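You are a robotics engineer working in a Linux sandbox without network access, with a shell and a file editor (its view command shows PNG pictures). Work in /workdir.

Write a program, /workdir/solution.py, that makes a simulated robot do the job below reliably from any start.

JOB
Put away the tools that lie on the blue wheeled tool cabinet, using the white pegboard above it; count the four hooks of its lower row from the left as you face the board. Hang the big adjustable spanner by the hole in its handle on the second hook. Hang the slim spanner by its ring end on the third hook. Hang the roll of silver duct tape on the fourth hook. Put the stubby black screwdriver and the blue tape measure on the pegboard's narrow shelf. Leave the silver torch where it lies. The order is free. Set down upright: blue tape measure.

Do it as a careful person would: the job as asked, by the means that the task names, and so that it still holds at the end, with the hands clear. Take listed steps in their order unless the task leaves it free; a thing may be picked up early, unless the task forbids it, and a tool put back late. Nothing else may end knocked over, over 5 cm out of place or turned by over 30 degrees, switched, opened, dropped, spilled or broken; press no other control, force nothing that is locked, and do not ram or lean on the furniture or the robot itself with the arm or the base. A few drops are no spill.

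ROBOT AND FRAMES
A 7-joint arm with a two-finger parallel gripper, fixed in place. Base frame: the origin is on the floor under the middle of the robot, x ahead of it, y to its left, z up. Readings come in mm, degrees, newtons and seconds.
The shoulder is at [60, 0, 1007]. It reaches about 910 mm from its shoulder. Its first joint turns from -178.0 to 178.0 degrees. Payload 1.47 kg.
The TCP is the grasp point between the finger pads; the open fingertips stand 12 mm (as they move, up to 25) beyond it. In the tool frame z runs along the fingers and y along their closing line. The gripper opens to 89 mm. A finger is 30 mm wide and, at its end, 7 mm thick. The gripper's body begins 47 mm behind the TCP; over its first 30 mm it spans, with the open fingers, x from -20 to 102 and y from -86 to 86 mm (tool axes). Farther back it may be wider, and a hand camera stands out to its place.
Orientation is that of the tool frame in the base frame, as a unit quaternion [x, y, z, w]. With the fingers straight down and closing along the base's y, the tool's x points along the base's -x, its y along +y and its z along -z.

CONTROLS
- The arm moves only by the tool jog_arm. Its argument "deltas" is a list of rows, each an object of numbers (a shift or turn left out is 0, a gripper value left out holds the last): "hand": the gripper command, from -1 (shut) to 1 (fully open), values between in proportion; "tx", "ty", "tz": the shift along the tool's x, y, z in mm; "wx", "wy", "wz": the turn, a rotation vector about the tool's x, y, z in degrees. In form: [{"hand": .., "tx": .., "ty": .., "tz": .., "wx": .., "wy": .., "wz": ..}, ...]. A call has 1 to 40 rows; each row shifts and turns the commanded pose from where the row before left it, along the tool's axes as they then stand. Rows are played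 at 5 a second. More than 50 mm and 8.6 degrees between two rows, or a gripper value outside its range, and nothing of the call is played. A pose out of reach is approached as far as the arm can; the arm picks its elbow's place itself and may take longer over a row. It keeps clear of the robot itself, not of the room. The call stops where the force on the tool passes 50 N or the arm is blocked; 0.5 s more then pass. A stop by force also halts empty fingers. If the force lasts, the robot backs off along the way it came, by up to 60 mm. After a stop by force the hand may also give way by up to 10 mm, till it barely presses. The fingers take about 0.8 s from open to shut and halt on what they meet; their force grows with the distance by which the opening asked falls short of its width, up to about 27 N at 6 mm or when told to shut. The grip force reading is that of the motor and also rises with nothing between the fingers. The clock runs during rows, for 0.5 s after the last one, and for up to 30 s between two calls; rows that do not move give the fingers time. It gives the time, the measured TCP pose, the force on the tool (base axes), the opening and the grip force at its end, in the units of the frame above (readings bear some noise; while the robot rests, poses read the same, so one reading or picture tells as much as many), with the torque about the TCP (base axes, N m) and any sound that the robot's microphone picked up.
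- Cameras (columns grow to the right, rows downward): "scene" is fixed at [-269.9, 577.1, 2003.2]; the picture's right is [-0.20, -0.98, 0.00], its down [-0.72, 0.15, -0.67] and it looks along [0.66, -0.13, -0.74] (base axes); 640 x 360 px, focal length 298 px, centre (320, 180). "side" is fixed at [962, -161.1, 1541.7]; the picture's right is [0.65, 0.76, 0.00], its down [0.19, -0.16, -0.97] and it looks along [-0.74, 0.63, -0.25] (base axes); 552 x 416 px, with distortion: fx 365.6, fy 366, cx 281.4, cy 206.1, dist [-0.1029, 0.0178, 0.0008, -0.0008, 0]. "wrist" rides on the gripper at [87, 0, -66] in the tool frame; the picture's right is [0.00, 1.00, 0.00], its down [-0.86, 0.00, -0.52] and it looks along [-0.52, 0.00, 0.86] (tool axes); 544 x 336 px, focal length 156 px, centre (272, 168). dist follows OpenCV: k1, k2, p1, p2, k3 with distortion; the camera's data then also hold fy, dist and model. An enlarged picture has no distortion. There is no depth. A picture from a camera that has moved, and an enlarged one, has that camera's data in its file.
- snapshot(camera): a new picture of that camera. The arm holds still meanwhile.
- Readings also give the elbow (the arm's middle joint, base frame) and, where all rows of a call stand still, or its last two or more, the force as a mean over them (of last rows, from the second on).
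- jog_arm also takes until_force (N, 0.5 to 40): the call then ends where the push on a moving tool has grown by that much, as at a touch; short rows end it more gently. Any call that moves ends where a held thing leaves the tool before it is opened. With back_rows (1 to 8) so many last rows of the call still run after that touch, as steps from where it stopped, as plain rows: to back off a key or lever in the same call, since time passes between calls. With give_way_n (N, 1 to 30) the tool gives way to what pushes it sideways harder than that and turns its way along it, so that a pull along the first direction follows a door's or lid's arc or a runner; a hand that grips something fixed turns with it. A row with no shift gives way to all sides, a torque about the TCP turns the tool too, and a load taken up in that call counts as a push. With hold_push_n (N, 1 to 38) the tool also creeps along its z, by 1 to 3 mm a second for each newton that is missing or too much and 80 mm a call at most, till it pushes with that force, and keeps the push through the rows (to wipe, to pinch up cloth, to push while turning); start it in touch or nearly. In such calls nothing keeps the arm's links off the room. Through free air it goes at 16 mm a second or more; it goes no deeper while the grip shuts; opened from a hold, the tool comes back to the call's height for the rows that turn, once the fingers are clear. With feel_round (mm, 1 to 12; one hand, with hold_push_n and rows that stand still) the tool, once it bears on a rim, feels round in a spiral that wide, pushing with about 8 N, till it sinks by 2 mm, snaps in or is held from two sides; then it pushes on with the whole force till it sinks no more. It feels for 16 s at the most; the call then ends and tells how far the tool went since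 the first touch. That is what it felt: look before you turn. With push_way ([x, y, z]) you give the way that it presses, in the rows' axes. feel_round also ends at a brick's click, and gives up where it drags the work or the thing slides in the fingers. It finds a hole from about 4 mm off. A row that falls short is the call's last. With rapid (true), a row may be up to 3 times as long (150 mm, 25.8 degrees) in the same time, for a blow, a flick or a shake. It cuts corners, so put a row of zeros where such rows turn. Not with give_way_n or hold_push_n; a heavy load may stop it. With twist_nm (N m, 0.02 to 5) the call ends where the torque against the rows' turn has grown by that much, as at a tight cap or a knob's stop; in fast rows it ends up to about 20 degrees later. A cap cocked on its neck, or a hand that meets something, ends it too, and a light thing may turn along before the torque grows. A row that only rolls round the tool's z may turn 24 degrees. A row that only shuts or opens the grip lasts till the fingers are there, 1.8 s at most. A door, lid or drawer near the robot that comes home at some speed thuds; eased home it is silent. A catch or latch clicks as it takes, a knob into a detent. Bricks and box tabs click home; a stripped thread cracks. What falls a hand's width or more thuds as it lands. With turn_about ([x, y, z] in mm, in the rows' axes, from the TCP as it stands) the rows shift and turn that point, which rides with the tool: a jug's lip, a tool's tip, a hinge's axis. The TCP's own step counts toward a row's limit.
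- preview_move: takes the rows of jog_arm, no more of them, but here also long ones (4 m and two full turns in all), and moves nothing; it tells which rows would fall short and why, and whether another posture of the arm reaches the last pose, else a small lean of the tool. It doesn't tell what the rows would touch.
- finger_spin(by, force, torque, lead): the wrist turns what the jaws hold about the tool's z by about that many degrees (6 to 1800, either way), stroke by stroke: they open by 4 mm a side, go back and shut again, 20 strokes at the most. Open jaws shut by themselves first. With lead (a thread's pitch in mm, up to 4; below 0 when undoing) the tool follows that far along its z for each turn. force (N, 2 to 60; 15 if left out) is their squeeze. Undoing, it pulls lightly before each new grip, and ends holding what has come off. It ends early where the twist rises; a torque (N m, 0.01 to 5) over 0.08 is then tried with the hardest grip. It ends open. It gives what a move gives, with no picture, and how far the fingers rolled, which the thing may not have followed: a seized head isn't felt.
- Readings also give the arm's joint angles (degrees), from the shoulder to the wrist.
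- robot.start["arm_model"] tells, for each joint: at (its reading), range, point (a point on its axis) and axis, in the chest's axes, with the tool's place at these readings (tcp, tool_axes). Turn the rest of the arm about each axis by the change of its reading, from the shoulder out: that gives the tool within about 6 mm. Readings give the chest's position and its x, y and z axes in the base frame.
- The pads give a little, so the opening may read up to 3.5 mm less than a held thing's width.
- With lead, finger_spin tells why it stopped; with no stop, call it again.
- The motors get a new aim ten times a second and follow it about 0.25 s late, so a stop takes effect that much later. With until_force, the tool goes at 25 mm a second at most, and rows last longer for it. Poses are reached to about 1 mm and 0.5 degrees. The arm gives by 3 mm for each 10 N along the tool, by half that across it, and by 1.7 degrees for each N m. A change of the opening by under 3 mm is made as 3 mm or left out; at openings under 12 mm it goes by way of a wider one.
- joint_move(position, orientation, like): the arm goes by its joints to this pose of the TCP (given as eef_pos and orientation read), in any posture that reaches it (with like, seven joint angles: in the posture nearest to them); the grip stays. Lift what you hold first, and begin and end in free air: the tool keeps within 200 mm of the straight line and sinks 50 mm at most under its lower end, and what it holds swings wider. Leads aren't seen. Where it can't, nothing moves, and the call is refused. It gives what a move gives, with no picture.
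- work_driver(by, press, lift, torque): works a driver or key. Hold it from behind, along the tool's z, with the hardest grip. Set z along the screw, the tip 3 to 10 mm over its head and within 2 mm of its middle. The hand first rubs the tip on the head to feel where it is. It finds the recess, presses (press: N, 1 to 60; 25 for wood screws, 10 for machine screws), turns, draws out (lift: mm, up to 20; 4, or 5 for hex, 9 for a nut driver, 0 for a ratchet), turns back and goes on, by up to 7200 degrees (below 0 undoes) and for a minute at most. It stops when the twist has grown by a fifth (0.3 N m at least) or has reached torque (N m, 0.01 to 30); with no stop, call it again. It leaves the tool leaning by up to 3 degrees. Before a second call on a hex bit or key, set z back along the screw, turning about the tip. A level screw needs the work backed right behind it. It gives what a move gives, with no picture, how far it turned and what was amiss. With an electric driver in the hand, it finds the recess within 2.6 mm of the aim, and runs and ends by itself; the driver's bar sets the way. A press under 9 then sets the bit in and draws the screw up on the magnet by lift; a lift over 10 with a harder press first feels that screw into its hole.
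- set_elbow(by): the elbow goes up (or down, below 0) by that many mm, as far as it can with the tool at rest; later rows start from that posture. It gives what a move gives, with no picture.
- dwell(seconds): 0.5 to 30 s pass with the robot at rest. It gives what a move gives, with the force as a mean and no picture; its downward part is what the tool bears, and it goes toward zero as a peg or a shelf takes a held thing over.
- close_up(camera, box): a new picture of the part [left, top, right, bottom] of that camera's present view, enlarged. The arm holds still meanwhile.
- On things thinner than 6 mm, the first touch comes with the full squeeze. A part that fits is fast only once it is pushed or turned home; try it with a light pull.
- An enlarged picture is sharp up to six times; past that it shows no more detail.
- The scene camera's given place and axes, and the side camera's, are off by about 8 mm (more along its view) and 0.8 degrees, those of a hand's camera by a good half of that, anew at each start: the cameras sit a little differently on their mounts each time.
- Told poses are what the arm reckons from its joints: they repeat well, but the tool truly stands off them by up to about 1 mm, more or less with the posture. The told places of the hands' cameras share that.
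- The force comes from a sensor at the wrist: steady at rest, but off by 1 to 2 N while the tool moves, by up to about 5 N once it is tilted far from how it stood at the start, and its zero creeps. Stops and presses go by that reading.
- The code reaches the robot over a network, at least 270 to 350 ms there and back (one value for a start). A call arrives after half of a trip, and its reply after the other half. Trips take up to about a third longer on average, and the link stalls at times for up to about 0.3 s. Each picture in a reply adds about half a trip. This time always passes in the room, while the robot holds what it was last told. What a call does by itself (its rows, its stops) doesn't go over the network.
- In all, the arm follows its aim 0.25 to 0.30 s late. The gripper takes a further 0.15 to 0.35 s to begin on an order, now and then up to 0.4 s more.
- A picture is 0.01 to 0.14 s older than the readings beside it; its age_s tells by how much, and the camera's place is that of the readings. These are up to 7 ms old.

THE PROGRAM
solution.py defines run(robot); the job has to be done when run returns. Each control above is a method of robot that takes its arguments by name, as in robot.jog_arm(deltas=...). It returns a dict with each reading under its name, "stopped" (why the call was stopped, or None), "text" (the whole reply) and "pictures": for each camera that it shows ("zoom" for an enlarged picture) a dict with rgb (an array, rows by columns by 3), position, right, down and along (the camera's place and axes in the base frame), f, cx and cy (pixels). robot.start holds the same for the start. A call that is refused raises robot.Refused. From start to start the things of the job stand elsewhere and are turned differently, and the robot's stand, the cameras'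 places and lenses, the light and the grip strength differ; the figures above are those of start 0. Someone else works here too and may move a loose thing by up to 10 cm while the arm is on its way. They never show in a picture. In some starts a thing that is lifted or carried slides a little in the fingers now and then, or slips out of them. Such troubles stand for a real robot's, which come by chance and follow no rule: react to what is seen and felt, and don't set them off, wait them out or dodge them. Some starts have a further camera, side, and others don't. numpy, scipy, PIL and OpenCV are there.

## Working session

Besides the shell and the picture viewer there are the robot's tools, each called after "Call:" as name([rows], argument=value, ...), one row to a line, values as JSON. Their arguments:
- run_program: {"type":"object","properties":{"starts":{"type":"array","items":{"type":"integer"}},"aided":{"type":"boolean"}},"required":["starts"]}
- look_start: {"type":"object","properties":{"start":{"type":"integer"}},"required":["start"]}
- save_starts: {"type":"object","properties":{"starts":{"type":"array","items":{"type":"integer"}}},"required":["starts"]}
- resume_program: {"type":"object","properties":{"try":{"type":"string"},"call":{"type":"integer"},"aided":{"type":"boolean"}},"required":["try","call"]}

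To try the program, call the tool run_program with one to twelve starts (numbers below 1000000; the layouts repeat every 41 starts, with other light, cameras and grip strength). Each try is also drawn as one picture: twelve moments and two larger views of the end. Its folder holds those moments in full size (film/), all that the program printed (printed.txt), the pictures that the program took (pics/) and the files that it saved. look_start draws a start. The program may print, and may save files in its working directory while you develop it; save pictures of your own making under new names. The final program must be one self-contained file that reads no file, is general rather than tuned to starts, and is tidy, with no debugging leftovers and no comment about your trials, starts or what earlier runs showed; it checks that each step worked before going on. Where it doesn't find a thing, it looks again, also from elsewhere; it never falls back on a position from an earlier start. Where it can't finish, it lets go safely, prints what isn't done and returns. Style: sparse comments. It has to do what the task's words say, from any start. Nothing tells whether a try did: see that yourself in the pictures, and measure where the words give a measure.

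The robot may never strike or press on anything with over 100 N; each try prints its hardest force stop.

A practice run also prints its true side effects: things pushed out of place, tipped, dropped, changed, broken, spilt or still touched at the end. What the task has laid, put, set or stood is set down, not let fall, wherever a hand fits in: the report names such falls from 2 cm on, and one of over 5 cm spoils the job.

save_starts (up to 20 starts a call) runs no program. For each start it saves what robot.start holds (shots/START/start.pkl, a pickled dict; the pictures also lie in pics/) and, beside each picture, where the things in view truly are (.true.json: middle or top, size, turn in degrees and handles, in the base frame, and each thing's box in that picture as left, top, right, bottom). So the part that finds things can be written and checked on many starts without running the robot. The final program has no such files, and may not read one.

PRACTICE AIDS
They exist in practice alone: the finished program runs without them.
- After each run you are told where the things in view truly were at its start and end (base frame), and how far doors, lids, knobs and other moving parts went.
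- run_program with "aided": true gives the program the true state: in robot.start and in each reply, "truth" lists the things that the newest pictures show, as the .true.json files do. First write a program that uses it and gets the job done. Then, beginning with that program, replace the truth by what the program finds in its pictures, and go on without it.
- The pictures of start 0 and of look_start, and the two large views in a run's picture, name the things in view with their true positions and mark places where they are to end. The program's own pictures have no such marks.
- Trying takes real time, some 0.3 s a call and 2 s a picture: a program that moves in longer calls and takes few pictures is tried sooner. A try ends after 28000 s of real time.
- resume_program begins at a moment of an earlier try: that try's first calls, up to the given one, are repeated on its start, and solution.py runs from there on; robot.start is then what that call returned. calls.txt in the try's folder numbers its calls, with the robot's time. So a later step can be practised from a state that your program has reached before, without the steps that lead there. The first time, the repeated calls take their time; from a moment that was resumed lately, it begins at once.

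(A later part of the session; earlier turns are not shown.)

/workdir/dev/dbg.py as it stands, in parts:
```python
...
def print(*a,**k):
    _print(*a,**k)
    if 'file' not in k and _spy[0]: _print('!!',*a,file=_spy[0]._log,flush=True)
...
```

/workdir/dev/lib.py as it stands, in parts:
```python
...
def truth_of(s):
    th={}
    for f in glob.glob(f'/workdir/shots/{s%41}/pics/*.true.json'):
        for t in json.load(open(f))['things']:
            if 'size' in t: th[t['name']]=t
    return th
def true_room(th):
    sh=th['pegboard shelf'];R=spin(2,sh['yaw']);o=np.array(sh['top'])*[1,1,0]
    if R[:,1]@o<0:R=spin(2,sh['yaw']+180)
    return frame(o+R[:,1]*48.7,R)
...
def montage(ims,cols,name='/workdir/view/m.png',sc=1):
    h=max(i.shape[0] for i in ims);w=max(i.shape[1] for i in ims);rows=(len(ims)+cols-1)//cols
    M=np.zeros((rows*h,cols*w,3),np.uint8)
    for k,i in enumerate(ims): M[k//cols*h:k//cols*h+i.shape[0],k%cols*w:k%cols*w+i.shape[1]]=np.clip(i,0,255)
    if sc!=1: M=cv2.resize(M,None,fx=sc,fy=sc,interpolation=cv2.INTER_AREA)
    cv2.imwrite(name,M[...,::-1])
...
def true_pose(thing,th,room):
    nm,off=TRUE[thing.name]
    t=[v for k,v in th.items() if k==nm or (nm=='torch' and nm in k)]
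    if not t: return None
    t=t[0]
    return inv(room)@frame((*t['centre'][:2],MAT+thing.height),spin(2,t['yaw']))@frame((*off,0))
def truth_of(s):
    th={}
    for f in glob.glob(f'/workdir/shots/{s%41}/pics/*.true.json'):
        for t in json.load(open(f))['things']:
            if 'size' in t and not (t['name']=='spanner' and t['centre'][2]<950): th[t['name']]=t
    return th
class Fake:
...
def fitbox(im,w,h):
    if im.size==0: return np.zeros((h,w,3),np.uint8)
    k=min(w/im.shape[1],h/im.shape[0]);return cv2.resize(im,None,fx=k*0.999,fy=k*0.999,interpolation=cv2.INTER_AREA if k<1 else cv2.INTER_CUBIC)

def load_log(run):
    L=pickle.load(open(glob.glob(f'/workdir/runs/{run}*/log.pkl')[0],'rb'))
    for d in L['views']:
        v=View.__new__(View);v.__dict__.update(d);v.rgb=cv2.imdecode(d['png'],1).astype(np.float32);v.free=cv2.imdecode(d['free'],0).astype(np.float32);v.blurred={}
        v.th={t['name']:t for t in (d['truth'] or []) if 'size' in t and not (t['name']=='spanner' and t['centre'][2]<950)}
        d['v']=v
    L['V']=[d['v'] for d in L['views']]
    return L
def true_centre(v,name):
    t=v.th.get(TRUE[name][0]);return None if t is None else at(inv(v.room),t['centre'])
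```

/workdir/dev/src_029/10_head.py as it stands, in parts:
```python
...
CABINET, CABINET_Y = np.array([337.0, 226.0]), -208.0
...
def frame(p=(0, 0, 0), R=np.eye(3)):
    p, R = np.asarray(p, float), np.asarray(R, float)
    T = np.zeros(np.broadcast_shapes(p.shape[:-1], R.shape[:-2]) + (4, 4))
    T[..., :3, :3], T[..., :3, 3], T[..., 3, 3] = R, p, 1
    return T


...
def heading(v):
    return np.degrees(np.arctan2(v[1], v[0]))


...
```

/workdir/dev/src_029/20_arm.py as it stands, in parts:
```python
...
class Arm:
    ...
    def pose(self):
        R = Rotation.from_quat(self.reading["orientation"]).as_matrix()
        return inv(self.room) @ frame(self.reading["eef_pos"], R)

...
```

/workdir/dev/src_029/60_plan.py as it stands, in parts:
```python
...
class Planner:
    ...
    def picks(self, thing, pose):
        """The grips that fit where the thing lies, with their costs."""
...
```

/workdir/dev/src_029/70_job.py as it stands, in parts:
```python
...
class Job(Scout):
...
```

Call:
run_program(starts=[125,127,128,130,131,132,134,135,136,137,138,146], aided=true)

```text
start 125: the program ran to its end; ended at 437 s after 178 calls; force stops 0; side effects: none; picture: runs/029_start125/film.png
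truly, at the start (base frame, mm): stubby screwdriver middle [486.0, 372.0, 976.0], turned -161.0 degrees; pegboard shelf top [479.0, 549.0, 1228.0], turned -45.0 degrees; tape measure middle [460.0, 589.0, 993.0], turned 119.0 degrees; adjustable spanner middle [339.0, 368.0, 968.0], turned -135.0 degrees; bottom second pegboard hook top [397.0, 629.0, 1423.0], turned -45.0 degrees; spanner middle [225.0, 424.0, 964.0], turned 78.0 degrees; bottom third pegboard hook top [559.0, 468.0, 1423.0], turned -45.0 degrees; duct tape middle [176.0, 630.0, 984.0], turned 54.0 degrees; bottom right pegboard hook top [734.0, 283.0, 1423.0], turned -45.0 degrees
truly, at the end (base frame, mm): stubby screwdriver middle [477.0, 547.0, 1244.0], turned -78.0 degrees; pegboard shelf top [479.0, 549.0, 1228.0], turned -45.0 degrees; tape measure middle [336.0, 693.0, 1261.0], turned -106.0 degrees; adjustable spanner middle [371.0, 604.0, 1330.0], turned -137.0 degrees; bottom second pegboard hook top [397.0, 629.0, 1423.0], turned -45.0 degrees; spanner middle [555.0, 463.0, 1341.0], turned -122.0 degrees; bottom third pegboard hook top [559.0, 468.0, 1423.0], turned -45.0 degrees; duct tape middle [734.0, 283.0, 1388.0], turned -48.0 degrees; bottom right pegboard hook top [734.0, 283.0, 1423.0], turned -45.0 degrees; wire brush middle [630.0, 432.0, 1497.0], turned 45.0 degrees; masking tape middle [505.0, 558.0, 1589.0], turned 124.0 degrees; torch middle [600.0, 347.0, 982.0], turned 45.0 degrees
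truly, parts that move: top tool cabinet drawer slides from 0 (shut) to 375 (open) mm: 0 at the start, 0 to 0 on the way, 0 at the end; second tool cabinet drawer slides from 0 (shut) to 375 (open) mm: 0 at the start, 0 to 0 on the way, 0 at the end; third tool cabinet drawer slides from 0 (shut) to 375 (open) mm: 0 at the start, 0 to 0 on the way, 0 at the end; fourth tool cabinet drawer slides from 0 (shut) to 375 (open) mm: 0 at the start, 0 to 0 on the way, 0 at the end
All five tools are put away.

start 127: the program ran to its end; ended at 425 s after 175 calls; force stops 0; side effects: none; picture: runs/029_start127/film.png
truly, at the start (base frame, mm): stubby screwdriver middle [406.0, -342.0, 976.0], turned 118.0 degrees; pegboard shelf top [620.0, -408.0, 1228.0], turned -135.0 degrees; tape measure middle [632.0, -331.0, 993.0], turned -134.0 degrees; adjustable spanner middle [437.0, -270.0, 968.0], turned 135.0 degrees; bottom second pegboard hook top [700.0, -326.0, 1423.0], turned -135.0 degrees; spanner middle [524.0, -207.0, 964.0], turned 141.0 degrees; bottom third pegboard hook top [538.0, -488.0, 1423.0], turned -135.0 degrees; duct tape middle [636.0, -107.0, 984.0], turned -174.0 degrees; bottom right pegboard hook top [354.0, -663.0, 1423.0], turned -135.0 degrees; top tool cabinet drawer middle [438.0, -226.0, 872.0], slid to 0.0 (shut 0.0, open 375.0)
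truly, at the end (base frame, mm): stubby screwdriver middle [615.0, -401.0, 1244.0], turned -170.0 degrees; pegboard shelf top [620.0, -408.0, 1228.0], turned -135.0 degrees; tape measure middle [767.0, -264.0, 1261.0], turned 175.0 degrees; adjustable spanner middle [675.0, -299.0, 1330.0], turned 135.0 degrees; bottom second pegboard hook top [700.0, -326.0, 1423.0], turned -135.0 degrees; spanner middle [532.0, -482.0, 1341.0], turned 137.0 degrees; bottom third pegboard hook top [538.0, -488.0, 1423.0], turned -135.0 degrees; duct tape middle [357.0, -664.0, 1387.0], turned 54.0 degrees; bottom right pegboard hook top [354.0, -663.0, 1423.0], turned -135.0 degrees; wire brush middle [502.0, -560.0, 1497.0], turned -45.0 degrees; masking tape middle [628.0, -434.0, 1589.0], turned 34.0 degrees; torch middle [416.0, -532.0, 982.0], turned -45.0 degrees
truly, parts that move: top tool cabinet drawer slides from 0 (shut) to 375 (open) mm: 0 at the start, 0 to 0 on the way, 0 at the end; second tool cabinet drawer slides from 0 (shut) to 375 (open) mm: 0 at the start, 0 to 0 on the way, 0 at the end; third tool cabinet drawer slides from 0 (shut) to 375 (open) mm: 0 at the start, 0 to 0 on the way, 0 at the end; fourth tool cabinet drawer slides from 0 (shut) to 375 (open) mm: 0 at the start, 0 to 0 on the way, 0 at the end
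All five tools are put away.

start 128: the program ran to its end; ended at 1389 s after 552 calls; force stops 0; side effects: none; picture: runs/029_start128/film.png
truly, at the start (base frame, mm): stubby screwdriver middle [100.0, -526.0, 976.0], turned 139.0 degrees; pegboard shelf top [479.0, -549.0, 1228.0], turned -135.0 degrees; tape measure middle [695.0, -353.0, 993.0], turned 48.0 degrees; adjustable spanner middle [296.0, -412.0, 968.0], turned 135.0 degrees; bottom second pegboard hook top [559.0, -468.0, 1423.0], turned -135.0 degrees; spanner middle [380.0, -350.0, 964.0], turned -24.0 degrees; bottom third pegboard hook top [397.0, -629.0, 1423.0], turned -135.0 degrees; duct tape middle [524.0, -226.0, 984.0], turned -5.0 degrees; bottom right pegboard hook top [213.0, -804.0, 1423.0], turned -135.0 degrees
truly, at the end (base frame, mm): stubby screwdriver middle [623.0, -406.0, 1244.0], turned -167.0 degrees; pegboard shelf top [479.0, -549.0, 1228.0], turned -135.0 degrees; tape measure middle [485.0, -557.0, 1261.0], turned 135.0 degrees; adjustable spanner middle [533.0, -442.0, 1330.0], turned 135.0 degrees; bottom second pegboard hook top [559.0, -468.0, 1423.0], turned -135.0 degrees; spanner middle [392.0, -626.0, 1341.0], turned 161.0 degrees; bottom third pegboard hook top [397.0, -629.0, 1423.0], turned -135.0 degrees; duct tape middle [216.0, -808.0, 1388.0], turned -131.0 degrees; bottom right pegboard hook top [213.0, -804.0, 1423.0], turned -135.0 degrees; wire brush middle [361.0, -701.0, 1497.0], turned -45.0 degrees; masking tape middle [487.0, -576.0, 1589.0], turned 34.0 degrees; torch middle [274.0, -673.0, 982.0], turned -45.0 degrees
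truly, parts that move: top tool cabinet drawer slides from 0 (shut) to 375 (open) mm: 0 at the start, 0 to 0 on the way, 0 at the end; second tool cabinet drawer slides from 0 (shut) to 375 (open) mm: 0 at the start, 0 to 0 on the way, 0 at the end; third tool cabinet drawer slides from 0 (shut) to 375 (open) mm: 0 at the start, 0 to 0 on the way, 0 at the end; fourth tool cabinet drawer slides from 0 (shut) to 375 (open) mm: 0 at the start, 0 to 0 on the way, 0 at the end
screwdriver: it slipped out of the fingers
slim spanner: it slipped out of the fingers
slim spanner: it slipped out of the fingers
slim spanner: it slipped out of the fingers
tape measure: it met something on the way to its place
All five tools are put away.

start 130: the program ran to its end; ended at 623 s after 248 calls; force stops 0; side effects: none; picture: runs/029_start130/film.png
truly, at the start (base frame, mm): stubby screwdriver middle [407.0, -68.0, 976.0], turned -153.0 degrees; pegboard shelf top [727.0, 150.0, 1228.0], turned -90.0 degrees; tape measure middle [683.0, 91.0, 993.0], turned -73.0 degrees; adjustable spanner middle [485.0, 84.0, 968.0], turned -12.0 degrees; bottom second pegboard hook top [726.0, 264.0, 1423.0], turned -90.0 degrees; spanner middle [506.0, 200.0, 964.0], turned 180.0 degrees; bottom third pegboard hook top [726.0, 36.0, 1423.0], turned -90.0 degrees; duct tape middle [570.0, 315.0, 984.0], turned -78.0 degrees; bottom right pegboard hook top [719.0, -218.0, 1423.0], turned -90.0 degrees; top tool cabinet drawer middle [454.0, 150.0, 872.0], slid to 15.3 (shut 0.0, open 375.0); torch middle [696.0, -120.0, 982.0], turned 0.0 degrees; wire brush middle [751.0, -41.0, 1497.0], turned 0.0 degrees
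truly, at the end (base frame, mm): stubby screwdriver middle [725.0, 149.0, 1244.0], turned -121.0 degrees; pegboard shelf top [727.0, 150.0, 1228.0], turned -90.0 degrees; tape measure middle [730.0, 358.0, 1261.0], turned 41.0 degrees; adjustable spanner middle [689.0, 266.0, 1330.0], turned 180.0 degrees; bottom second pegboard hook top [726.0, 264.0, 1423.0], turned -90.0 degrees; spanner middle [718.0, 35.0, 1341.0], turned -175.0 degrees; bottom third pegboard hook top [726.0, 36.0, 1423.0], turned -90.0 degrees; duct tape middle [719.0, -219.0, 1387.0], turned 93.0 degrees; bottom right pegboard hook top [719.0, -218.0, 1423.0], turned -90.0 degrees; wire brush middle [751.0, -41.0, 1497.0], turned 0.0 degrees; masking tape middle [752.0, 137.0, 1589.0], turned 79.0 degrees; torch middle [696.0, -120.0, 982.0], turned 0.0 degrees
truly, parts that move: top tool cabinet drawer slides from 0 (shut) to 375 (open) mm: 15.3 at the start, 15.3 to 15.3 on the way, 15.3 at the end; second tool cabinet drawer slides from 0 (shut) to 375 (open) mm: 0 at the start, 0 to 0 on the way, 0 at the end; third tool cabinet drawer slides from 0 (shut) to 375 (open) mm: 0 at the start, 0 to 0 on the way, 0 at the end; fourth tool cabinet drawer slides from 0 (shut) to 375 (open) mm: 0 at the start, 0 to 0 on the way, 0 at the end
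tape measure: it slipped out of the fingers
duct tape: the hand met something on its way down
adjustable spanner: it slipped out of the fingers
adjustable spanner: it slipped out of the fingers
All five tools are put away.

start 131: the program ran to its end; ended at 536 s after 195 calls; force stops 0; side effects: none; picture: runs/029_start131/film.png
truly, at the start (base frame, mm): stubby screwdriver middle [392.0, 237.0, 976.0], turned -99.0 degrees; pegboard shelf top [479.0, 620.0, 1228.0], turned -45.0 degrees; tape measure middle [438.0, 563.0, 993.0], turned -63.0 degrees; adjustable spanner middle [356.0, 421.0, 968.0], turned 58.0 degrees; bottom second pegboard hook top [397.0, 700.0, 1423.0], turned -45.0 degrees; spanner middle [248.0, 521.0, 964.0], turned -101.0 degrees; bottom third pegboard hook top [559.0, 538.0, 1423.0], turned -45.0 degrees; duct tape middle [252.0, 772.0, 984.0], turned 136.0 degrees; bottom right pegboard hook top [734.0, 354.0, 1423.0], turned -45.0 degrees
truly, at the end (base frame, mm): stubby screwdriver middle [478.0, 617.0, 1244.0], turned -87.0 degrees; pegboard shelf top [479.0, 620.0, 1228.0], turned -45.0 degrees; tape measure middle [624.0, 476.0, 1261.0], turned -135.0 degrees; adjustable spanner middle [370.0, 675.0, 1330.0], turned -136.0 degrees; bottom second pegboard hook top [397.0, 700.0, 1423.0], turned -45.0 degrees; spanner middle [554.0, 532.0, 1341.0], turned -116.0 degrees; bottom third pegboard hook top [559.0, 538.0, 1423.0], turned -45.0 degrees; duct tape middle [734.0, 355.0, 1387.0], turned 138.0 degrees; bottom right pegboard hook top [734.0, 354.0, 1423.0], turned -45.0 degrees; wire brush middle [630.0, 502.0, 1497.0], turned 45.0 degrees; masking tape middle [505.0, 628.0, 1589.0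], turned 124.0 degrees; torch middle [597.0, 421.0, 982.0], turned 45.0 degrees
truly, parts that move: top tool cabinet drawer slides from 0 (shut) to 375 (open) mm: 0 at the start, 0 to 0 on the way, 0 at the end; second tool cabinet drawer slides from 0 (shut) to 375 (open) mm: 0 at the start, 0 to 0 on the way, 0 at the end; third tool cabinet drawer slides from 0 (shut) to 375 (open) mm: 0 at the start, 0 to 0 on the way, 0 at the end; fourth tool cabinet drawer slides from 0 (shut) to 375 (open) mm: 0 at the start, 0 to 0 on the way, 0 at the end
All five tools are put away.

start 132: the program ran to its end; ended at 416 s after 181 calls; force stops 0; side effects: none; picture: runs/029_start132/film.png
truly, at the start (base frame, mm): stubby screwdriver middle [415.0, -98.0, 976.0], turned -168.0 degrees; pegboard shelf top [727.0, 150.0, 1228.0], turned -90.0 degrees; tape measure middle [693.0, 269.0, 993.0], turned -163.0 degrees; adjustable spanner middle [500.0, 112.0, 968.0], turned -180.0 degrees; bottom second pegboard hook top [726.0, 264.0, 1423.0], turned -90.0 degrees; spanner middle [480.0, 232.0, 964.0], turned 180.0 degrees; bottom third pegboard hook top [726.0, 36.0, 1423.0], turned -90.0 degrees; duct tape middle [663.0, 416.0, 984.0], turned 60.0 degrees; bottom right pegboard hook top [719.0, -218.0, 1423.0], turned -90.0 degrees; top tool cabinet drawer middle [454.0, 150.0, 872.0], slid to 15.3 (shut 0.0, open 375.0); torch middle [670.0, -88.0, 982.0], turned 0.0 degrees; wire brush middle [751.0, -41.0, 1497.0], turned 0.0 degrees
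truly, at the end (base frame, mm): stubby screwdriver middle [725.0, 151.0, 1244.0], turned -122.0 degrees; pegboard shelf top [727.0, 150.0, 1228.0], turned -90.0 degrees; tape measure middle [727.0, 355.0, 1261.0], turned -140.0 degrees; adjustable spanner middle [690.0, 266.0, 1330.0], turned -179.0 degrees; bottom second pegboard hook top [726.0, 264.0, 1423.0], turned -90.0 degrees; spanner middle [708.0, 35.0, 1342.0], turned -166.0 degrees; bottom third pegboard hook top [726.0, 36.0, 1423.0], turned -90.0 degrees; duct tape middle [724.0, -218.0, 1387.0], turned -81.0 degrees; bottom right pegboard hook top [719.0, -218.0, 1423.0], turned -90.0 degrees; wire brush middle [751.0, -41.0, 1497.0], turned 0.0 degrees; masking tape middle [752.0, 137.0, 1589.0], turned 79.0 degrees; torch middle [670.0, -88.0, 982.0], turned 0.0 degrees
truly, parts that move: top tool cabinet drawer slides from 0 (shut) to 375 (open) mm: 15.3 at the start, 15.3 to 15.3 on the way, 15.3 at the end; second tool cabinet drawer slides from 0 (shut) to 375 (open) mm: 0 at the start, 0 to 0 on the way, 0 at the end; third tool cabinet drawer slides from 0 (shut) to 375 (open) mm: 0 at the start, 0 to 0 on the way, 0 at the end; fourth tool cabinet drawer slides from 0 (shut) to 375 (open) mm: 0 at the start, 0 to 0 on the way, 0 at the end
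duct tape: it is not where it was seen
slim spanner: it slipped out of the fingers
All five tools are put away.

start 134: the program ran to its end; ended at 441 s after 173 calls; force stops 0; side effects: none; picture: runs/029_start134/film.png
truly, at the start (base frame, mm): stubby screwdriver middle [187.0, -465.0, 976.0], turned -142.0 degrees; pegboard shelf top [549.0, -479.0, 1228.0], turned -135.0 degrees; tape measure middle [640.0, -289.0, 993.0], turned 68.0 degrees; adjustable spanner middle [317.0, -356.0, 968.0], turned 55.0 degrees; bottom second pegboard hook top [629.0, -397.0, 1423.0], turned -135.0 degrees; spanner middle [411.0, -215.0, 964.0], turned 123.0 degrees; bottom third pegboard hook top [468.0, -559.0, 1423.0], turned -135.0 degrees; duct tape middle [607.0, -163.0, 984.0], turned 148.0 degrees; bottom right pegboard hook top [283.0, -734.0, 1423.0], turned -135.0 degrees
truly, at the end (base frame, mm): stubby screwdriver middle [548.0, -477.0, 1244.0], turned -165.0 degrees; pegboard shelf top [549.0, -479.0, 1228.0], turned -135.0 degrees; tape measure middle [695.0, -335.0, 1261.0], turned 165.0 degrees; adjustable spanner middle [604.0, -371.0, 1330.0], turned 133.0 degrees; bottom second pegboard hook top [629.0, -397.0, 1423.0], turned -135.0 degrees; spanner middle [464.0, -555.0, 1341.0], turned 140.0 degrees; bottom third pegboard hook top [468.0, -559.0, 1423.0], turned -135.0 degrees; duct tape middle [285.0, -735.0, 1387.0], turned 48.0 degrees; bottom right pegboard hook top [283.0, -734.0, 1423.0], turned -135.0 degrees; wire brush middle [432.0, -630.0, 1497.0], turned -45.0 degrees; masking tape middle [558.0, -505.0, 1589.0], turned 34.0 degrees; torch middle [341.0, -607.0, 982.0], turned -45.0 degrees
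truly, parts that move: top tool cabinet drawer slides from 0 (shut) to 375 (open) mm: 0 at the start, 0 to 0 on the way, 0 at the end; second tool cabinet drawer slides from 0 (shut) to 375 (open) mm: 0 at the start, 0 to 0 on the way, 0 at the end; third tool cabinet drawer slides from 0 (shut) to 375 (open) mm: 0 at the start, 0 to 0 on the way, 0 at the end; fourth tool cabinet drawer slides from 0 (shut) to 375 (open) mm: 0 at the start, 0 to 0 on the way, 0 at the end
tape measure: no clear way for the arm
All five tools are put away.

start 135: the program ran to its end; ended at 734 s after 299 calls; force stops 0; side effects: none; picture: runs/029_start135/film.png
truly, at the start (base frame, mm): stubby screwdriver middle [532.0, -176.0, 976.0], turned -3.0 degrees; pegboard shelf top [827.0, 50.0, 1228.0], turned -90.0 degrees; tape measure middle [754.0, 11.0, 993.0], turned -132.0 degrees; adjustable spanner middle [600.0, -2.0, 968.0], turned 180.0 degrees; bottom second pegboard hook top [826.0, 164.0, 1423.0], turned -90.0 degrees; spanner middle [580.0, 118.0, 964.0], turned 180.0 degrees; bottom third pegboard hook top [826.0, -64.0, 1423.0], turned -90.0 degrees; duct tape middle [568.0, 265.0, 984.0], turned 30.0 degrees; bottom right pegboard hook top [819.0, -318.0, 1423.0], turned -90.0 degrees; top tool cabinet drawer middle [569.0, 50.0, 872.0], slid to 0.0 (shut 0.0, open 375.0)
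truly, at the end (base frame, mm): stubby screwdriver middle [834.0, 55.0, 1244.0], turned 38.0 degrees; pegboard shelf top [827.0, 50.0, 1228.0], turned -90.0 degrees; tape measure middle [827.0, 255.0, 1261.0], turned -160.0 degrees; adjustable spanner middle [787.0, 165.0, 1329.0], turned -180.0 degrees; bottom second pegboard hook top [826.0, 164.0, 1423.0], turned -90.0 degrees; spanner middle [818.0, -65.0, 1341.0], turned -175.0 degrees; bottom third pegboard hook top [826.0, -64.0, 1423.0], turned -90.0 degrees; duct tape middle [820.0, -318.0, 1387.0], turned -87.0 degrees; bottom right pegboard hook top [819.0, -318.0, 1423.0], turned -90.0 degrees; wire brush middle [851.0, -140.0, 1497.0], turned 0.0 degrees; torch middle [770.0, -202.0, 982.0], turned 0.0 degrees; masking tape middle [852.0, 37.0, 1589.0], turned 79.0 degrees
truly, parts that move: top tool cabinet drawer slides from 0 (shut) to 375 (open) mm: 0 at the start, 0 to 0 on the way, 0 at the end; second tool cabinet drawer slides from 0 (shut) to 375 (open) mm: 0 at the start, 0 to 0 on the way, 0 at the end
screwdriver: it is not between the fingers
tape measure: it cannot go there as it is held
tape measure: it slipped out of the fingers
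slim spanner: it slipped out of the fingers
slim spanner: it slipped out of the fingers
slim spanner: it slipped out of the fingers
All five tools are put away.

start 136: the program ran to its end; ended at 410 s after 159 calls; force stops 0; side effects: none; picture: runs/029_start136/film.png
truly, at the start (base frame, mm): stubby screwdriver middle [265.0, 309.0, 976.0], turned -143.0 degrees; pegboard shelf top [337.0, 691.0, 1228.0], turned -45.0 degrees; tape measure middle [73.0, 832.0, 993.0], turned 111.0 degrees; adjustable spanner middle [195.0, 512.0, 968.0], turned -135.0 degrees; bottom second pegboard hook top [256.0, 771.0, 1423.0], turned -45.0 degrees; spanner middle [128.0, 600.0, 964.0], turned -175.0 degrees; bottom third pegboard hook top [417.0, 609.0, 1423.0], turned -45.0 degrees; duct tape middle [-18.0, 660.0, 984.0], turned -130.0 degrees; bottom right pegboard hook top [592.0, 425.0, 1423.0], turned -45.0 degrees
truly, at the end (base frame, mm): stubby screwdriver middle [334.0, 690.0, 1244.0], turned -76.0 degrees; pegboard shelf top [337.0, 691.0, 1228.0], turned -45.0 degrees; tape measure middle [481.0, 547.0, 1261.0], turned 105.0 degrees; adjustable spanner middle [229.0, 746.0, 1330.0], turned -137.0 degrees; bottom second pegboard hook top [256.0, 771.0, 1423.0], turned -45.0 degrees; spanner middle [412.0, 603.0, 1341.0], turned -120.0 degrees; bottom third pegboard hook top [417.0, 609.0, 1423.0], turned -45.0 degrees; duct tape middle [594.0, 426.0, 1387.0], turned 132.0 degrees; bottom right pegboard hook top [592.0, 425.0, 1423.0], turned -45.0 degrees; wire brush middle [489.0, 573.0, 1497.0], turned 45.0 degrees; masking tape middle [364.0, 699.0, 1589.0], turned 124.0 degrees; torch middle [457.0, 491.0, 982.0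], turned 45.0 degrees
truly, parts that move: top tool cabinet drawer slides from 0 (shut) to 375 (open) mm: 0 at the start, 0 to 0 on the way, 0 at the end; second tool cabinet drawer slides from 0 (shut) to 375 (open) mm: 0 at the start, 0 to 0 on the way, 0 at the end; third tool cabinet drawer slides from 0 (shut) to 375 (open) mm: 0 at the start, 0 to 0 on the way, 0 at the end; fourth tool cabinet drawer slides from 0 (shut) to 375 (open) mm: 0 at the start, 0 to 0 on the way, 0 at the end
All five tools are put away.

start 137: the program ran to its end; ended at 504 s after 188 calls; force stops 0; side effects: none; picture: runs/029_start137/film.png
truly, at the start (base frame, mm): stubby screwdriver middle [476.0, -28.0, 976.0], turned -71.0 degrees; pegboard shelf top [827.0, 150.0, 1228.0], turned -90.0 degrees; tape measure middle [819.0, 205.0, 993.0], turned 77.0 degrees; adjustable spanner middle [604.0, 113.0, 968.0], turned 158.0 degrees; bottom second pegboard hook top [826.0, 264.0, 1423.0], turned -90.0 degrees; spanner middle [580.0, 240.0, 964.0], turned 180.0 degrees; bottom third pegboard hook top [826.0, 36.0, 1423.0], turned -90.0 degrees; duct tape middle [575.0, 421.0, 984.0], turned -61.0 degrees; bottom right pegboard hook top [819.0, -218.0, 1423.0], turned -90.0 degrees; top tool cabinet drawer middle [569.0, 150.0, 872.0], slid to 0.0 (shut 0.0, open 375.0)
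truly, at the end (base frame, mm): stubby screwdriver middle [831.0, 160.0, 1244.0], turned 40.0 degrees; pegboard shelf top [827.0, 150.0, 1228.0], turned -90.0 degrees; tape measure middle [827.0, -55.0, 1261.0], turned 180.0 degrees; adjustable spanner middle [790.0, 265.0, 1330.0], turned 178.0 degrees; bottom second pegboard hook top [826.0, 264.0, 1423.0], turned -90.0 degrees; spanner middle [819.0, 35.0, 1341.0], turned -170.0 degrees; bottom third pegboard hook top [826.0, 36.0, 1423.0], turned -90.0 degrees; duct tape middle [820.0, -218.0, 1387.0], turned -93.0 degrees; bottom right pegboard hook top [819.0, -218.0, 1423.0], turned -90.0 degrees; wire brush middle [851.0, -40.0, 1497.0], turned 0.0 degrees; masking tape middle [852.0, 137.0, 1589.0], turned 79.0 degrees; torch middle [770.0, -80.0, 982.0], turned 0.0 degrees
truly, parts that move: top tool cabinet drawer slides from 0 (shut) to 375 (open) mm: 0 at the start, 0 to 0 on the way, 0 at the end; second tool cabinet drawer slides from 0 (shut) to 375 (open) mm: 0 at the start, 0 to 0 on the way, 0 at the end; third tool cabinet drawer slides from 0 (shut) to 375 (open) mm: 0 at the start, 0 to 0 on the way, 0 at the end; fourth tool cabinet drawer slides from 0 (shut) to 375 (open) mm: 0 at the start, 0 to 0 on the way, 0 at the end
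All five tools are put away.

start 138: the program ran to its end; ended at 384 s after 157 calls; force stops 0; side effects: none; picture: runs/029_start138/film.png
truly, at the start (base frame, mm): stubby screwdriver middle [449.0, -82.0, 976.0], turned -160.0 degrees; pegboard shelf top [777.0, 150.0, 1228.0], turned -90.0 degrees; tape measure middle [747.0, 282.0, 993.0], turned 73.0 degrees; adjustable spanner middle [550.0, 114.0, 968.0], turned 180.0 degrees; bottom second pegboard hook top [776.0, 264.0, 1423.0], turned -90.0 degrees; spanner middle [549.0, 244.0, 964.0], turned -175.0 degrees; bottom third pegboard hook top [776.0, 36.0, 1423.0], turned -90.0 degrees; duct tape middle [588.0, 387.0, 984.0], turned -87.0 degrees; bottom right pegboard hook top [769.0, -218.0, 1423.0], turned -90.0 degrees; top tool cabinet drawer middle [519.0, 150.0, 872.0], slid to 0.0 (shut 0.0, open 375.0)
truly, at the end (base frame, mm): stubby screwdriver middle [775.0, 150.0, 1244.0], turned -133.0 degrees; pegboard shelf top [777.0, 150.0, 1228.0], turned -90.0 degrees; tape measure middle [779.0, 355.0, 1261.0], turned 40.0 degrees; adjustable spanner middle [739.0, 266.0, 1330.0], turned -179.0 degrees; bottom second pegboard hook top [776.0, 264.0, 1423.0], turned -90.0 degrees; spanner middle [770.0, 35.0, 1341.0], turned -165.0 degrees; bottom third pegboard hook top [776.0, 36.0, 1423.0], turned -90.0 degrees; duct tape middle [772.0, -217.0, 1387.0], turned -104.0 degrees; bottom right pegboard hook top [769.0, -218.0, 1423.0], turned -90.0 degrees; wire brush middle [801.0, -40.0, 1497.0], turned 0.0 degrees; masking tape middle [802.0, 137.0, 1589.0], turned 79.0 degrees; torch middle [720.0, -86.0, 982.0], turned 0.0 degrees
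truly, parts that move: top tool cabinet drawer slides from 0 (shut) to 375 (open) mm: 0 at the start, 0 to 0 on the way, 0 at the end; second tool cabinet drawer slides from 0 (shut) to 375 (open) mm: 0 at the start, 0 to 0 on the way, 0 at the end; third tool cabinet drawer slides from 0 (shut) to 375 (open) mm: 0 at the start, 0 to 0 on the way, 0 at the end; fourth tool cabinet drawer slides from 0 (shut) to 375 (open) mm: 0 at the start, 0 to 0 on the way, 0 at the end
All five tools are put away.

start 146: the program ran to its end; ended at 641 s after 271 calls; force stops 0; side effects: none; picture: runs/029_start146/film.png
truly, at the start (base frame, mm): stubby screwdriver middle [436.0, 213.0, 976.0], turned -45.0 degrees; pegboard shelf top [479.0, 620.0, 1228.0], turned -45.0 degrees; tape measure middle [533.0, 597.0, 993.0], turned 174.0 degrees; adjustable spanner middle [387.0, 429.0, 968.0], turned -135.0 degrees; bottom second pegboard hook top [397.0, 700.0, 1423.0], turned -45.0 degrees; spanner middle [243.0, 505.0, 964.0], turned -152.0 degrees; bottom third pegboard hook top [559.0, 538.0, 1423.0], turned -45.0 degrees; duct tape middle [216.0, 646.0, 984.0], turned -56.0 degrees; bottom right pegboard hook top [734.0, 354.0, 1423.0], turned -45.0 degrees
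truly, at the end (base frame, mm): stubby screwdriver middle [479.0, 626.0, 1244.0], turned 82.0 degrees; pegboard shelf top [479.0, 620.0, 1228.0], turned -45.0 degrees; tape measure middle [625.0, 477.0, 1261.0], turned -135.0 degrees; adjustable spanner middle [370.0, 674.0, 1330.0], turned -137.0 degrees; bottom second pegboard hook top [397.0, 700.0, 1423.0], turned -45.0 degrees; spanner middle [547.0, 526.0, 1341.0], turned -125.0 degrees; bottom third pegboard hook top [559.0, 538.0, 1423.0], turned -45.0 degrees; duct tape middle [736.0, 356.0, 1388.0], turned -173.0 degrees; bottom right pegboard hook top [734.0, 354.0, 1423.0], turned -45.0 degrees; wire brush middle [630.0, 502.0, 1497.0], turned 45.0 degrees; masking tape middle [505.0, 628.0, 1589.0], turned 124.0 degrees
truly, parts that move: top tool cabinet drawer slides from 0 (shut) to 375 (open) mm: 0 at the start, 0 to 0 on the way, 0 at the end; second tool cabinet drawer slides from 0 (shut) to 375 (open) mm: 0 at the start, 0 to 0 on the way, 0 at the end; third tool cabinet drawer slides from 0 (shut) to 375 (open) mm: 0 at the start, 0 to 0 on the way, 0 at the end; fourth tool cabinet drawer slides from 0 (shut) to 375 (open) mm: 0 at the start, 0 to 0 on the way, 0 at the end
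screwdriver: it slipped out of the fingers
slim spanner: it slipped out of the fingers
slim spanner: it slipped out of the fingers
slim spanner: it slipped out of the fingers
slim spanner: it slipped out of the fingers
slim spanner: it slipped out of the fingers
All five tools are put away.
```

```bash
cd /workdir/dev; for s in 128 130 134 135; do echo == $s; grep -E '^(!!|# (move|search|real))' ../runs/029_start$s/spy.txt | cut -c1-150 | tail -n +7; done
```

```text
== 128
# move screwdriver 261 home grip z [-0.77, 0.0, -0.64] w 35 62 goal [-225.0, -37.0, 1244.0] 13s
!! screwdriver: it slipped out of the fingers
# search screwdriver 0.69 sight 0.99 [251.1, -307.5, 976.5] -90 [0.0, 0.0, 1.0]
# move screwdriver 360 home grip z [-0.77, 0.0, -0.64] w 35 62 goal [-225.0, -37.0, 1244.0] 32s
# move duct tape 188 home grip z [-0.04, -0.17, -0.98] w 22 48 goal [368.0, -56.0, 1388.0] 41s
# move adjustable spanner 93 home grip z [-0.34, 0.0, -0.94] w 22.0 44.0 goal [-114.0, -65.0, 1421.0] 14s
# move slim spanner 210 turn grip z [0.0, 0.0, -1.0] w 13.0 35.0 goal [13.0, -165.0, 964.0] 24s
!! slim spanner: it slipped out of the fingers
# search slim spanner 0.93 sight 0.99 [-46.3, -329.6, 964.0] 111 [0.0, 0.0, 1.0]
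# move slim spanner 242 turn grip z [0.0, 0.0, -1.0] w 13.0 35.0 goal [57.0, -191.0, 964.0] 22s
# move slim spanner 110 home grip z [-0.34, 0.0, -0.94] w 13.0 35.0 goal [114.0, -54.0, 1421.0] 4s
!! slim spanner: it slipped out of the fingers
# search slim spanner 0.92 sight 0.99 [104.9, -196.7, 964.0] -127 [0.0, 0.0, 1.0]
# move slim spanner 126 home grip z [-0.34, 0.0, -0.94] w 13.0 35.0 goal [114.0, -54.0, 1421.0] 2s
!! slim spanner: it slipped out of the fingers
# search slim spanner 0.18 sight 0.39 [-265.6, -441.7, 964.0] 1 [0.0, 0.0, 1.0]
# search slim spanner 0.21 sight 0.32 [-235.4, -439.6, 964.0] -1 [0.0, 0.0, 1.0]
# move tape measure 663 slide grip z [-0.18, -0.77, -0.62] w 0 50 goal [-189.0, -94.0, 993.0] 6s
# move tape measure 663 slide grip z [-0.18, -0.77, -0.62] w 0 50 goal [-189.0, -94.0, 993.0] 4s
# move tape measure 663 slide grip z [0.36, -0.7, -0.62] w 0 50 goal [-191.0, -94.0, 993.0] 7s
# move tape measure 662 slide grip z [0.35, -0.7, -0.62] w 0 50 goal [-191.0, -93.0, 993.0] 4s
# move tape measure 662 slide grip z [-0.19, -0.77, -0.62] w 0 50 goal [-211.0, -117.0, 993.0] 5s
# move tape measure 662 slide grip z [0.37, -0.7, -0.62] w 0 50 goal [-191.0, -92.0, 993.0] 4s
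# move tape measure 662 slide grip z [-0.2, -0.76, -0.62] w 0 50 goal [-210.0, -115.0, 993.0] 5s
# move tape measure 662 slide grip z [-0.19, -0.76, -0.62] w 0 50 goal [-210.0, -116.0, 993.0] 5s
# move tape measure 662 slide grip z [-0.21, -0.76, -0.62] w 0 50 goal [-210.0, -115.0, 993.0] 3s
# move tape measure 661 slide grip z [-0.24, -0.75, -0.62] w 0 50 goal [-211.0, -114.0, 993.0] 4s
# search tape measure 0.69 sight 0.99 [-295.0, -29.3, 993.5] -171 [0.0, 0.0, 1.0]
# move tape measure 661 slide grip z [-0.25, -0.75, -0.62] w 0 50 goal [-210.0, -114.0, 994.0] 4s
# move tape measure 661 slide grip z [-0.25, -0.75, -0.62] w 0 50 goal [-210.0, -115.0, 994.0] 4s
# move tape measure 662 slide grip z [-0.18, -0.77, -0.62] w 0 50 goal [-210.0, -116.0, 994.0] 4s
# move tape measure 662 slide grip z [-0.2, -0.61, -0.77] w 0 50 goal [-179.0, -64.0, 994.0] 4s
# move tape measure 295 turn grip z [-0.0, -0.77, -0.64] w 71 88.9 goal [-1.0, -239.0, 994.0] 9s
# move tape measure 214 home grip z [-0.77, 0.0, -0.64] w 30 60 goal [35.0, -47.0, 1262.0] 3s
!! tape measure: it met something on the way to its place
!! All five tools are put away.
# real 1198 cpu 287
== 130
# move screwdriver 364 home grip z [-0.64, 0.0, -0.77] w 35 62 goal [-20.0, -37.0, 1244.0] 45s
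# move tape measure 245 home grip z [0.87, 0.0, -0.5] w 30 60 goal [-205.0, -47.0, 1262.0] 5s
!! tape measure: it slipped out of the fingers
# search tape measure 0.66 sight 0.98 [-286.2, -204.3, 993.5] 111 [0.0, 0.0, 1.0]
# move tape measure 276 home grip z [0.87, 0.0, -0.5] w 30 46 goal [-205.0, -47.0, 1262.0] 7s
# move duct tape 122 home grip z [0.0, 0.0, -1.0] w 22 48 goal [368.0, -56.0, 1387.0] 13s
!! duct tape: the hand met something on its way down
# search duct tape 0.77 sight 0.99 [-139.2, -299.7, 984.0] 175 [0.0, 0.0, 1.0]
# move duct tape 111 home grip z [0.0, 0.0, -1.0] w 22 48 goal [368.0, -56.0, 1387.0] 24s
# move adjustable spanner 172 home grip z [-0.34, 0.0, -0.94] w 22.0 44.0 goal [-114.0, -65.0, 1420.0] 6s
!! adjustable spanner: it slipped out of the fingers
# search adjustable spanner 0.82 sight 0.99 [47.5, -379.9, 964.5] 78 [0.0, 0.0, 1.0]
# move adjustable spanner 271 home grip z [-0.34, 0.0, -0.94] w 22.0 44.0 goal [-114.0, -65.0, 1420.0] 3s
!! adjustable spanner: it slipped out of the fingers
# search adjustable spanner 0.84 sight 0.99 [-113.2, -112.3, 964.5] -90 [0.0, 0.0, 1.0]
# move adjustable spanner 43 home grip z [-0.5, 0.0, -0.87] w 22.0 44.0 goal [-114.0, -65.0, 1420.0] 1s
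# move slim spanner 116 home grip z [-0.34, 0.0, -0.94] w 13.0 35.0 goal [114.0, -54.0, 1420.0] 2s
!! All five tools are put away.
# real 731 cpu 132
== 134
# move screwdriver 261 home grip z [-0.77, 0.0, -0.64] w 35 62 goal [-20.0, -37.0, 1244.0] 12s
# move tape measure 302 turn grip z [0.0, -0.34, -0.94] w 71 88.9 goal [0.0, -199.0, 994.0] 40s
!! tape measure: no clear way for the arm
# move tape measure 217 home grip z [-0.77, 0.0, -0.64] w 30 60 goal [-205.0, -47.0, 1262.0] 7s
# move duct tape 123 home grip z [0.0, 0.0, -1.0] w 22 48 goal [368.0, -56.0, 1388.0] 14s
# move adjustable spanner 41 home grip z [-0.34, 0.0, -0.94] w 22.0 44.0 goal [-114.0, -65.0, 1421.0] 1s
# move slim spanner 148 home grip z [-0.34, 0.0, -0.94] w 13.0 35.0 goal [114.0, -54.0, 1421.0] 3s
!! All five tools are put away.
# real 628 cpu 108
== 135
# move screwdriver 415 home grip z [0.87, 0.0, -0.5] w 35 62 goal [12.0, -65.0, 1244.0] 23s
!! screwdriver: it is not between the fingers
# search screwdriver 0.72 sight 0.99 [299.6, -342.0, 976.5] 99 [0.0, 0.0, 1.0]
# move tape measure 187 home grip z [-0.87, 0.0, -0.5] w 30 60 goal [35.0, -47.0, 1262.0] 16s
!! tape measure: it cannot go there as it is held
# move screwdriver 469 turn grip z [0.0, -0.31, -0.95] w 35 47 goal [172.0, -271.0, 976.0] 14s
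# move screwdriver 396 home grip z [0.87, 0.0, -0.5] w 35 62 goal [12.0, -65.0, 1244.0] 16s
# move tape measure 432 home grip z [-0.94, 0.0, -0.34] w 30 60 goal [205.0, -47.0, 1262.0] 26s
!! tape measure: it slipped out of the fingers
# search tape measure 0.66 sight 0.97 [10.9, -231.0, 993.5] -84 [0.0, 0.0, 1.0]
# move tape measure 511 turn grip z [-0.5, 0.0, -0.87] w 30 60 goal [-2.0, -240.0, 994.0] 13s
# move tape measure 435 home grip z [-0.94, 0.0, -0.34] w 30 60 goal [-205.0, -47.0, 1262.0] 11s
# move duct tape 166 home grip z [0.0, 0.0, -1.0] w 22 48 goal [368.0, -56.0, 1387.0] 13s
# move adjustable spanner 123 home grip z [-0.5, 0.0, -0.87] w 22.0 44.0 goal [-114.0, -65.0, 1420.0] 3s
# move slim spanner 174 home grip z [-0.34, 0.0, -0.94] w 13.0 35.0 goal [114.0, -54.0, 1420.0] 2s
!! slim spanner: it slipped out of the fingers
# search slim spanner 0.92 sight 0.99 [-67.5, -230.6, 964.0] -90 [0.0, 0.0, 1.0]
# move slim spanner 264 home grip z [-0.5, 0.0, -0.87] w 13.0 35.0 goal [114.0, -54.0, 1420.0] 2s
!! slim spanner: it slipped out of the fingers
# search slim spanner 0.92 sight 0.99 [-66.8, -229.9, 964.0] -90 [0.0, 0.0, 1.0]
# move slim spanner 226 turn grip z [-0.34, 0.0, -0.94] w 13.0 35.0 goal [-9.0, -164.0, 964.0] 6s
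!! slim spanner: it slipped out of the fingers
# search slim spanner 0.93 sight 0.99 [-30.0, -171.1, 964.0] -85 [0.0, 0.0, 1.0]
# move slim spanner 171 home grip z [-0.34, 0.0, -0.94] w 13.0 35.0 goal [114.0, -54.0, 1420.0] 2s
!! All five tools are put away.
# real 838 cpu 175
```

```bash
cd /workdir/dev; grep -E '^# search' ../runs/029_start128/spy.txt | head -6; cat > /tmp/s128.py <<'EOF'
exec(open('/workdir/dev/lib.py').read())
L=load_log('029_start128/../029_start128')
V=L['V'];print(len(V))
J=Job(Fake(5));t=J.things[4]
ids=[v.id for v in V if v.where[0]=='tape measure' and 'confirm<' in v.where[1]];print(ids)
for v in [V[12]]+[V[i] for i in ids[:3]]:
    J.arm.room=v.room;J.cabinet=v.cabinet;J.hooks=v.hooks
    for o in J.things: o.pose,o.placed=v.things[o.name]
    print(v.id,'cab',v.cabinet[:3,3],heading(v.cabinet[:,0]),'TM',t.pose[:3,3],heading(t.pose[:,0]),'true',true_centre(v,t.name))
    P=J.picks(t,t.pose);print(len(P),[(round(c),g.width,g.opening,(t.pose@g.pose)[:3,2].round(2).tolist(),(t.pose@g.pose)[:3,0].round(1).tolist()) for c,g in P[:8]])
th=truth_of(5);room=true_room(th);T=true_pose(t,th,room);print('offline',T[:3,3],heading(T[:,0]))
J.cabinet=frame((0,CABINET_Y,0));P=J.picks(t,T);print(len(P),[(round(c),g.width,g.opening,(T@g.pose)[:3,2].round(2).tolist()) for c,g in P[:8]])
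ims=[fitbox(V[i].rgb,544,336) for i in (ids[0]-4,ids[0]-3,ids[0]-2,ids[0]-1,ids[0],ids[-3])];montage(ims,3)
EOF
python3 /tmp/s128.py
```

```text
# search adjustable spanner 0.87 sight 0.99 [33.7, -183.5, 964.5] -90 [0.0, 0.0, 1.0]
# search slim spanner 0.92 sight 0.99 [-43.2, -330.3, 964.0] 111 [0.0, 0.0, 1.0]
# search duct tape 0.82 sight 0.89 [-261.1, -246.1, 984.0] -150 [0.0, 0.0, 1.0]
# search torch 0.76 sight 0.99 [232.1, -102.9, 982.0] 90 [0.0, 0.0, 1.0]
# search tape measure 0.68 sight 0.99 [-292.1, -34.7, 993.5] -177 [0.0, 0.0, 1.0]
# search screwdriver 0.70 sight 0.99 [249.6, -306.8, 976.5] -89 [0.0, 0.0, 1.0]
199
[79, 87, 94, 102, 109, 117, 124, 132, 139, 147, 154, 162, 169, 177, 184, 188]
12 cab [  -0.5  -208.89    0.  ] 0.044464295239780786 TM [-292.08  -34.65  993.5 ] -177.28946068444088 true [-292.3   -36.21  993.  ]
0 []
79 cab [  -0.56 -208.28    0.  ] -0.00213132147852731 TM [-292.63  -34.15  993.5 ] -176.56505380333653 true [-292.3   -36.21  993.  ]
0 []
87 cab [  -0.52 -208.73    0.  ] 0.1574402161938776 TM [-292.52  -33.64  993.5 ] -177.13014491315727 true [-293.01  -35.5   993.  ]
0 []
94 cab [  -0.52 -208.74    0.  ] 0.13477510398389692 TM [-294.94  -33.76  993.5 ] -177.56368066518237 true [-295.13  -34.8   993.  ]
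0 []
offline [-291.33  -34.56  993.5 ] -177.0
0 []
```

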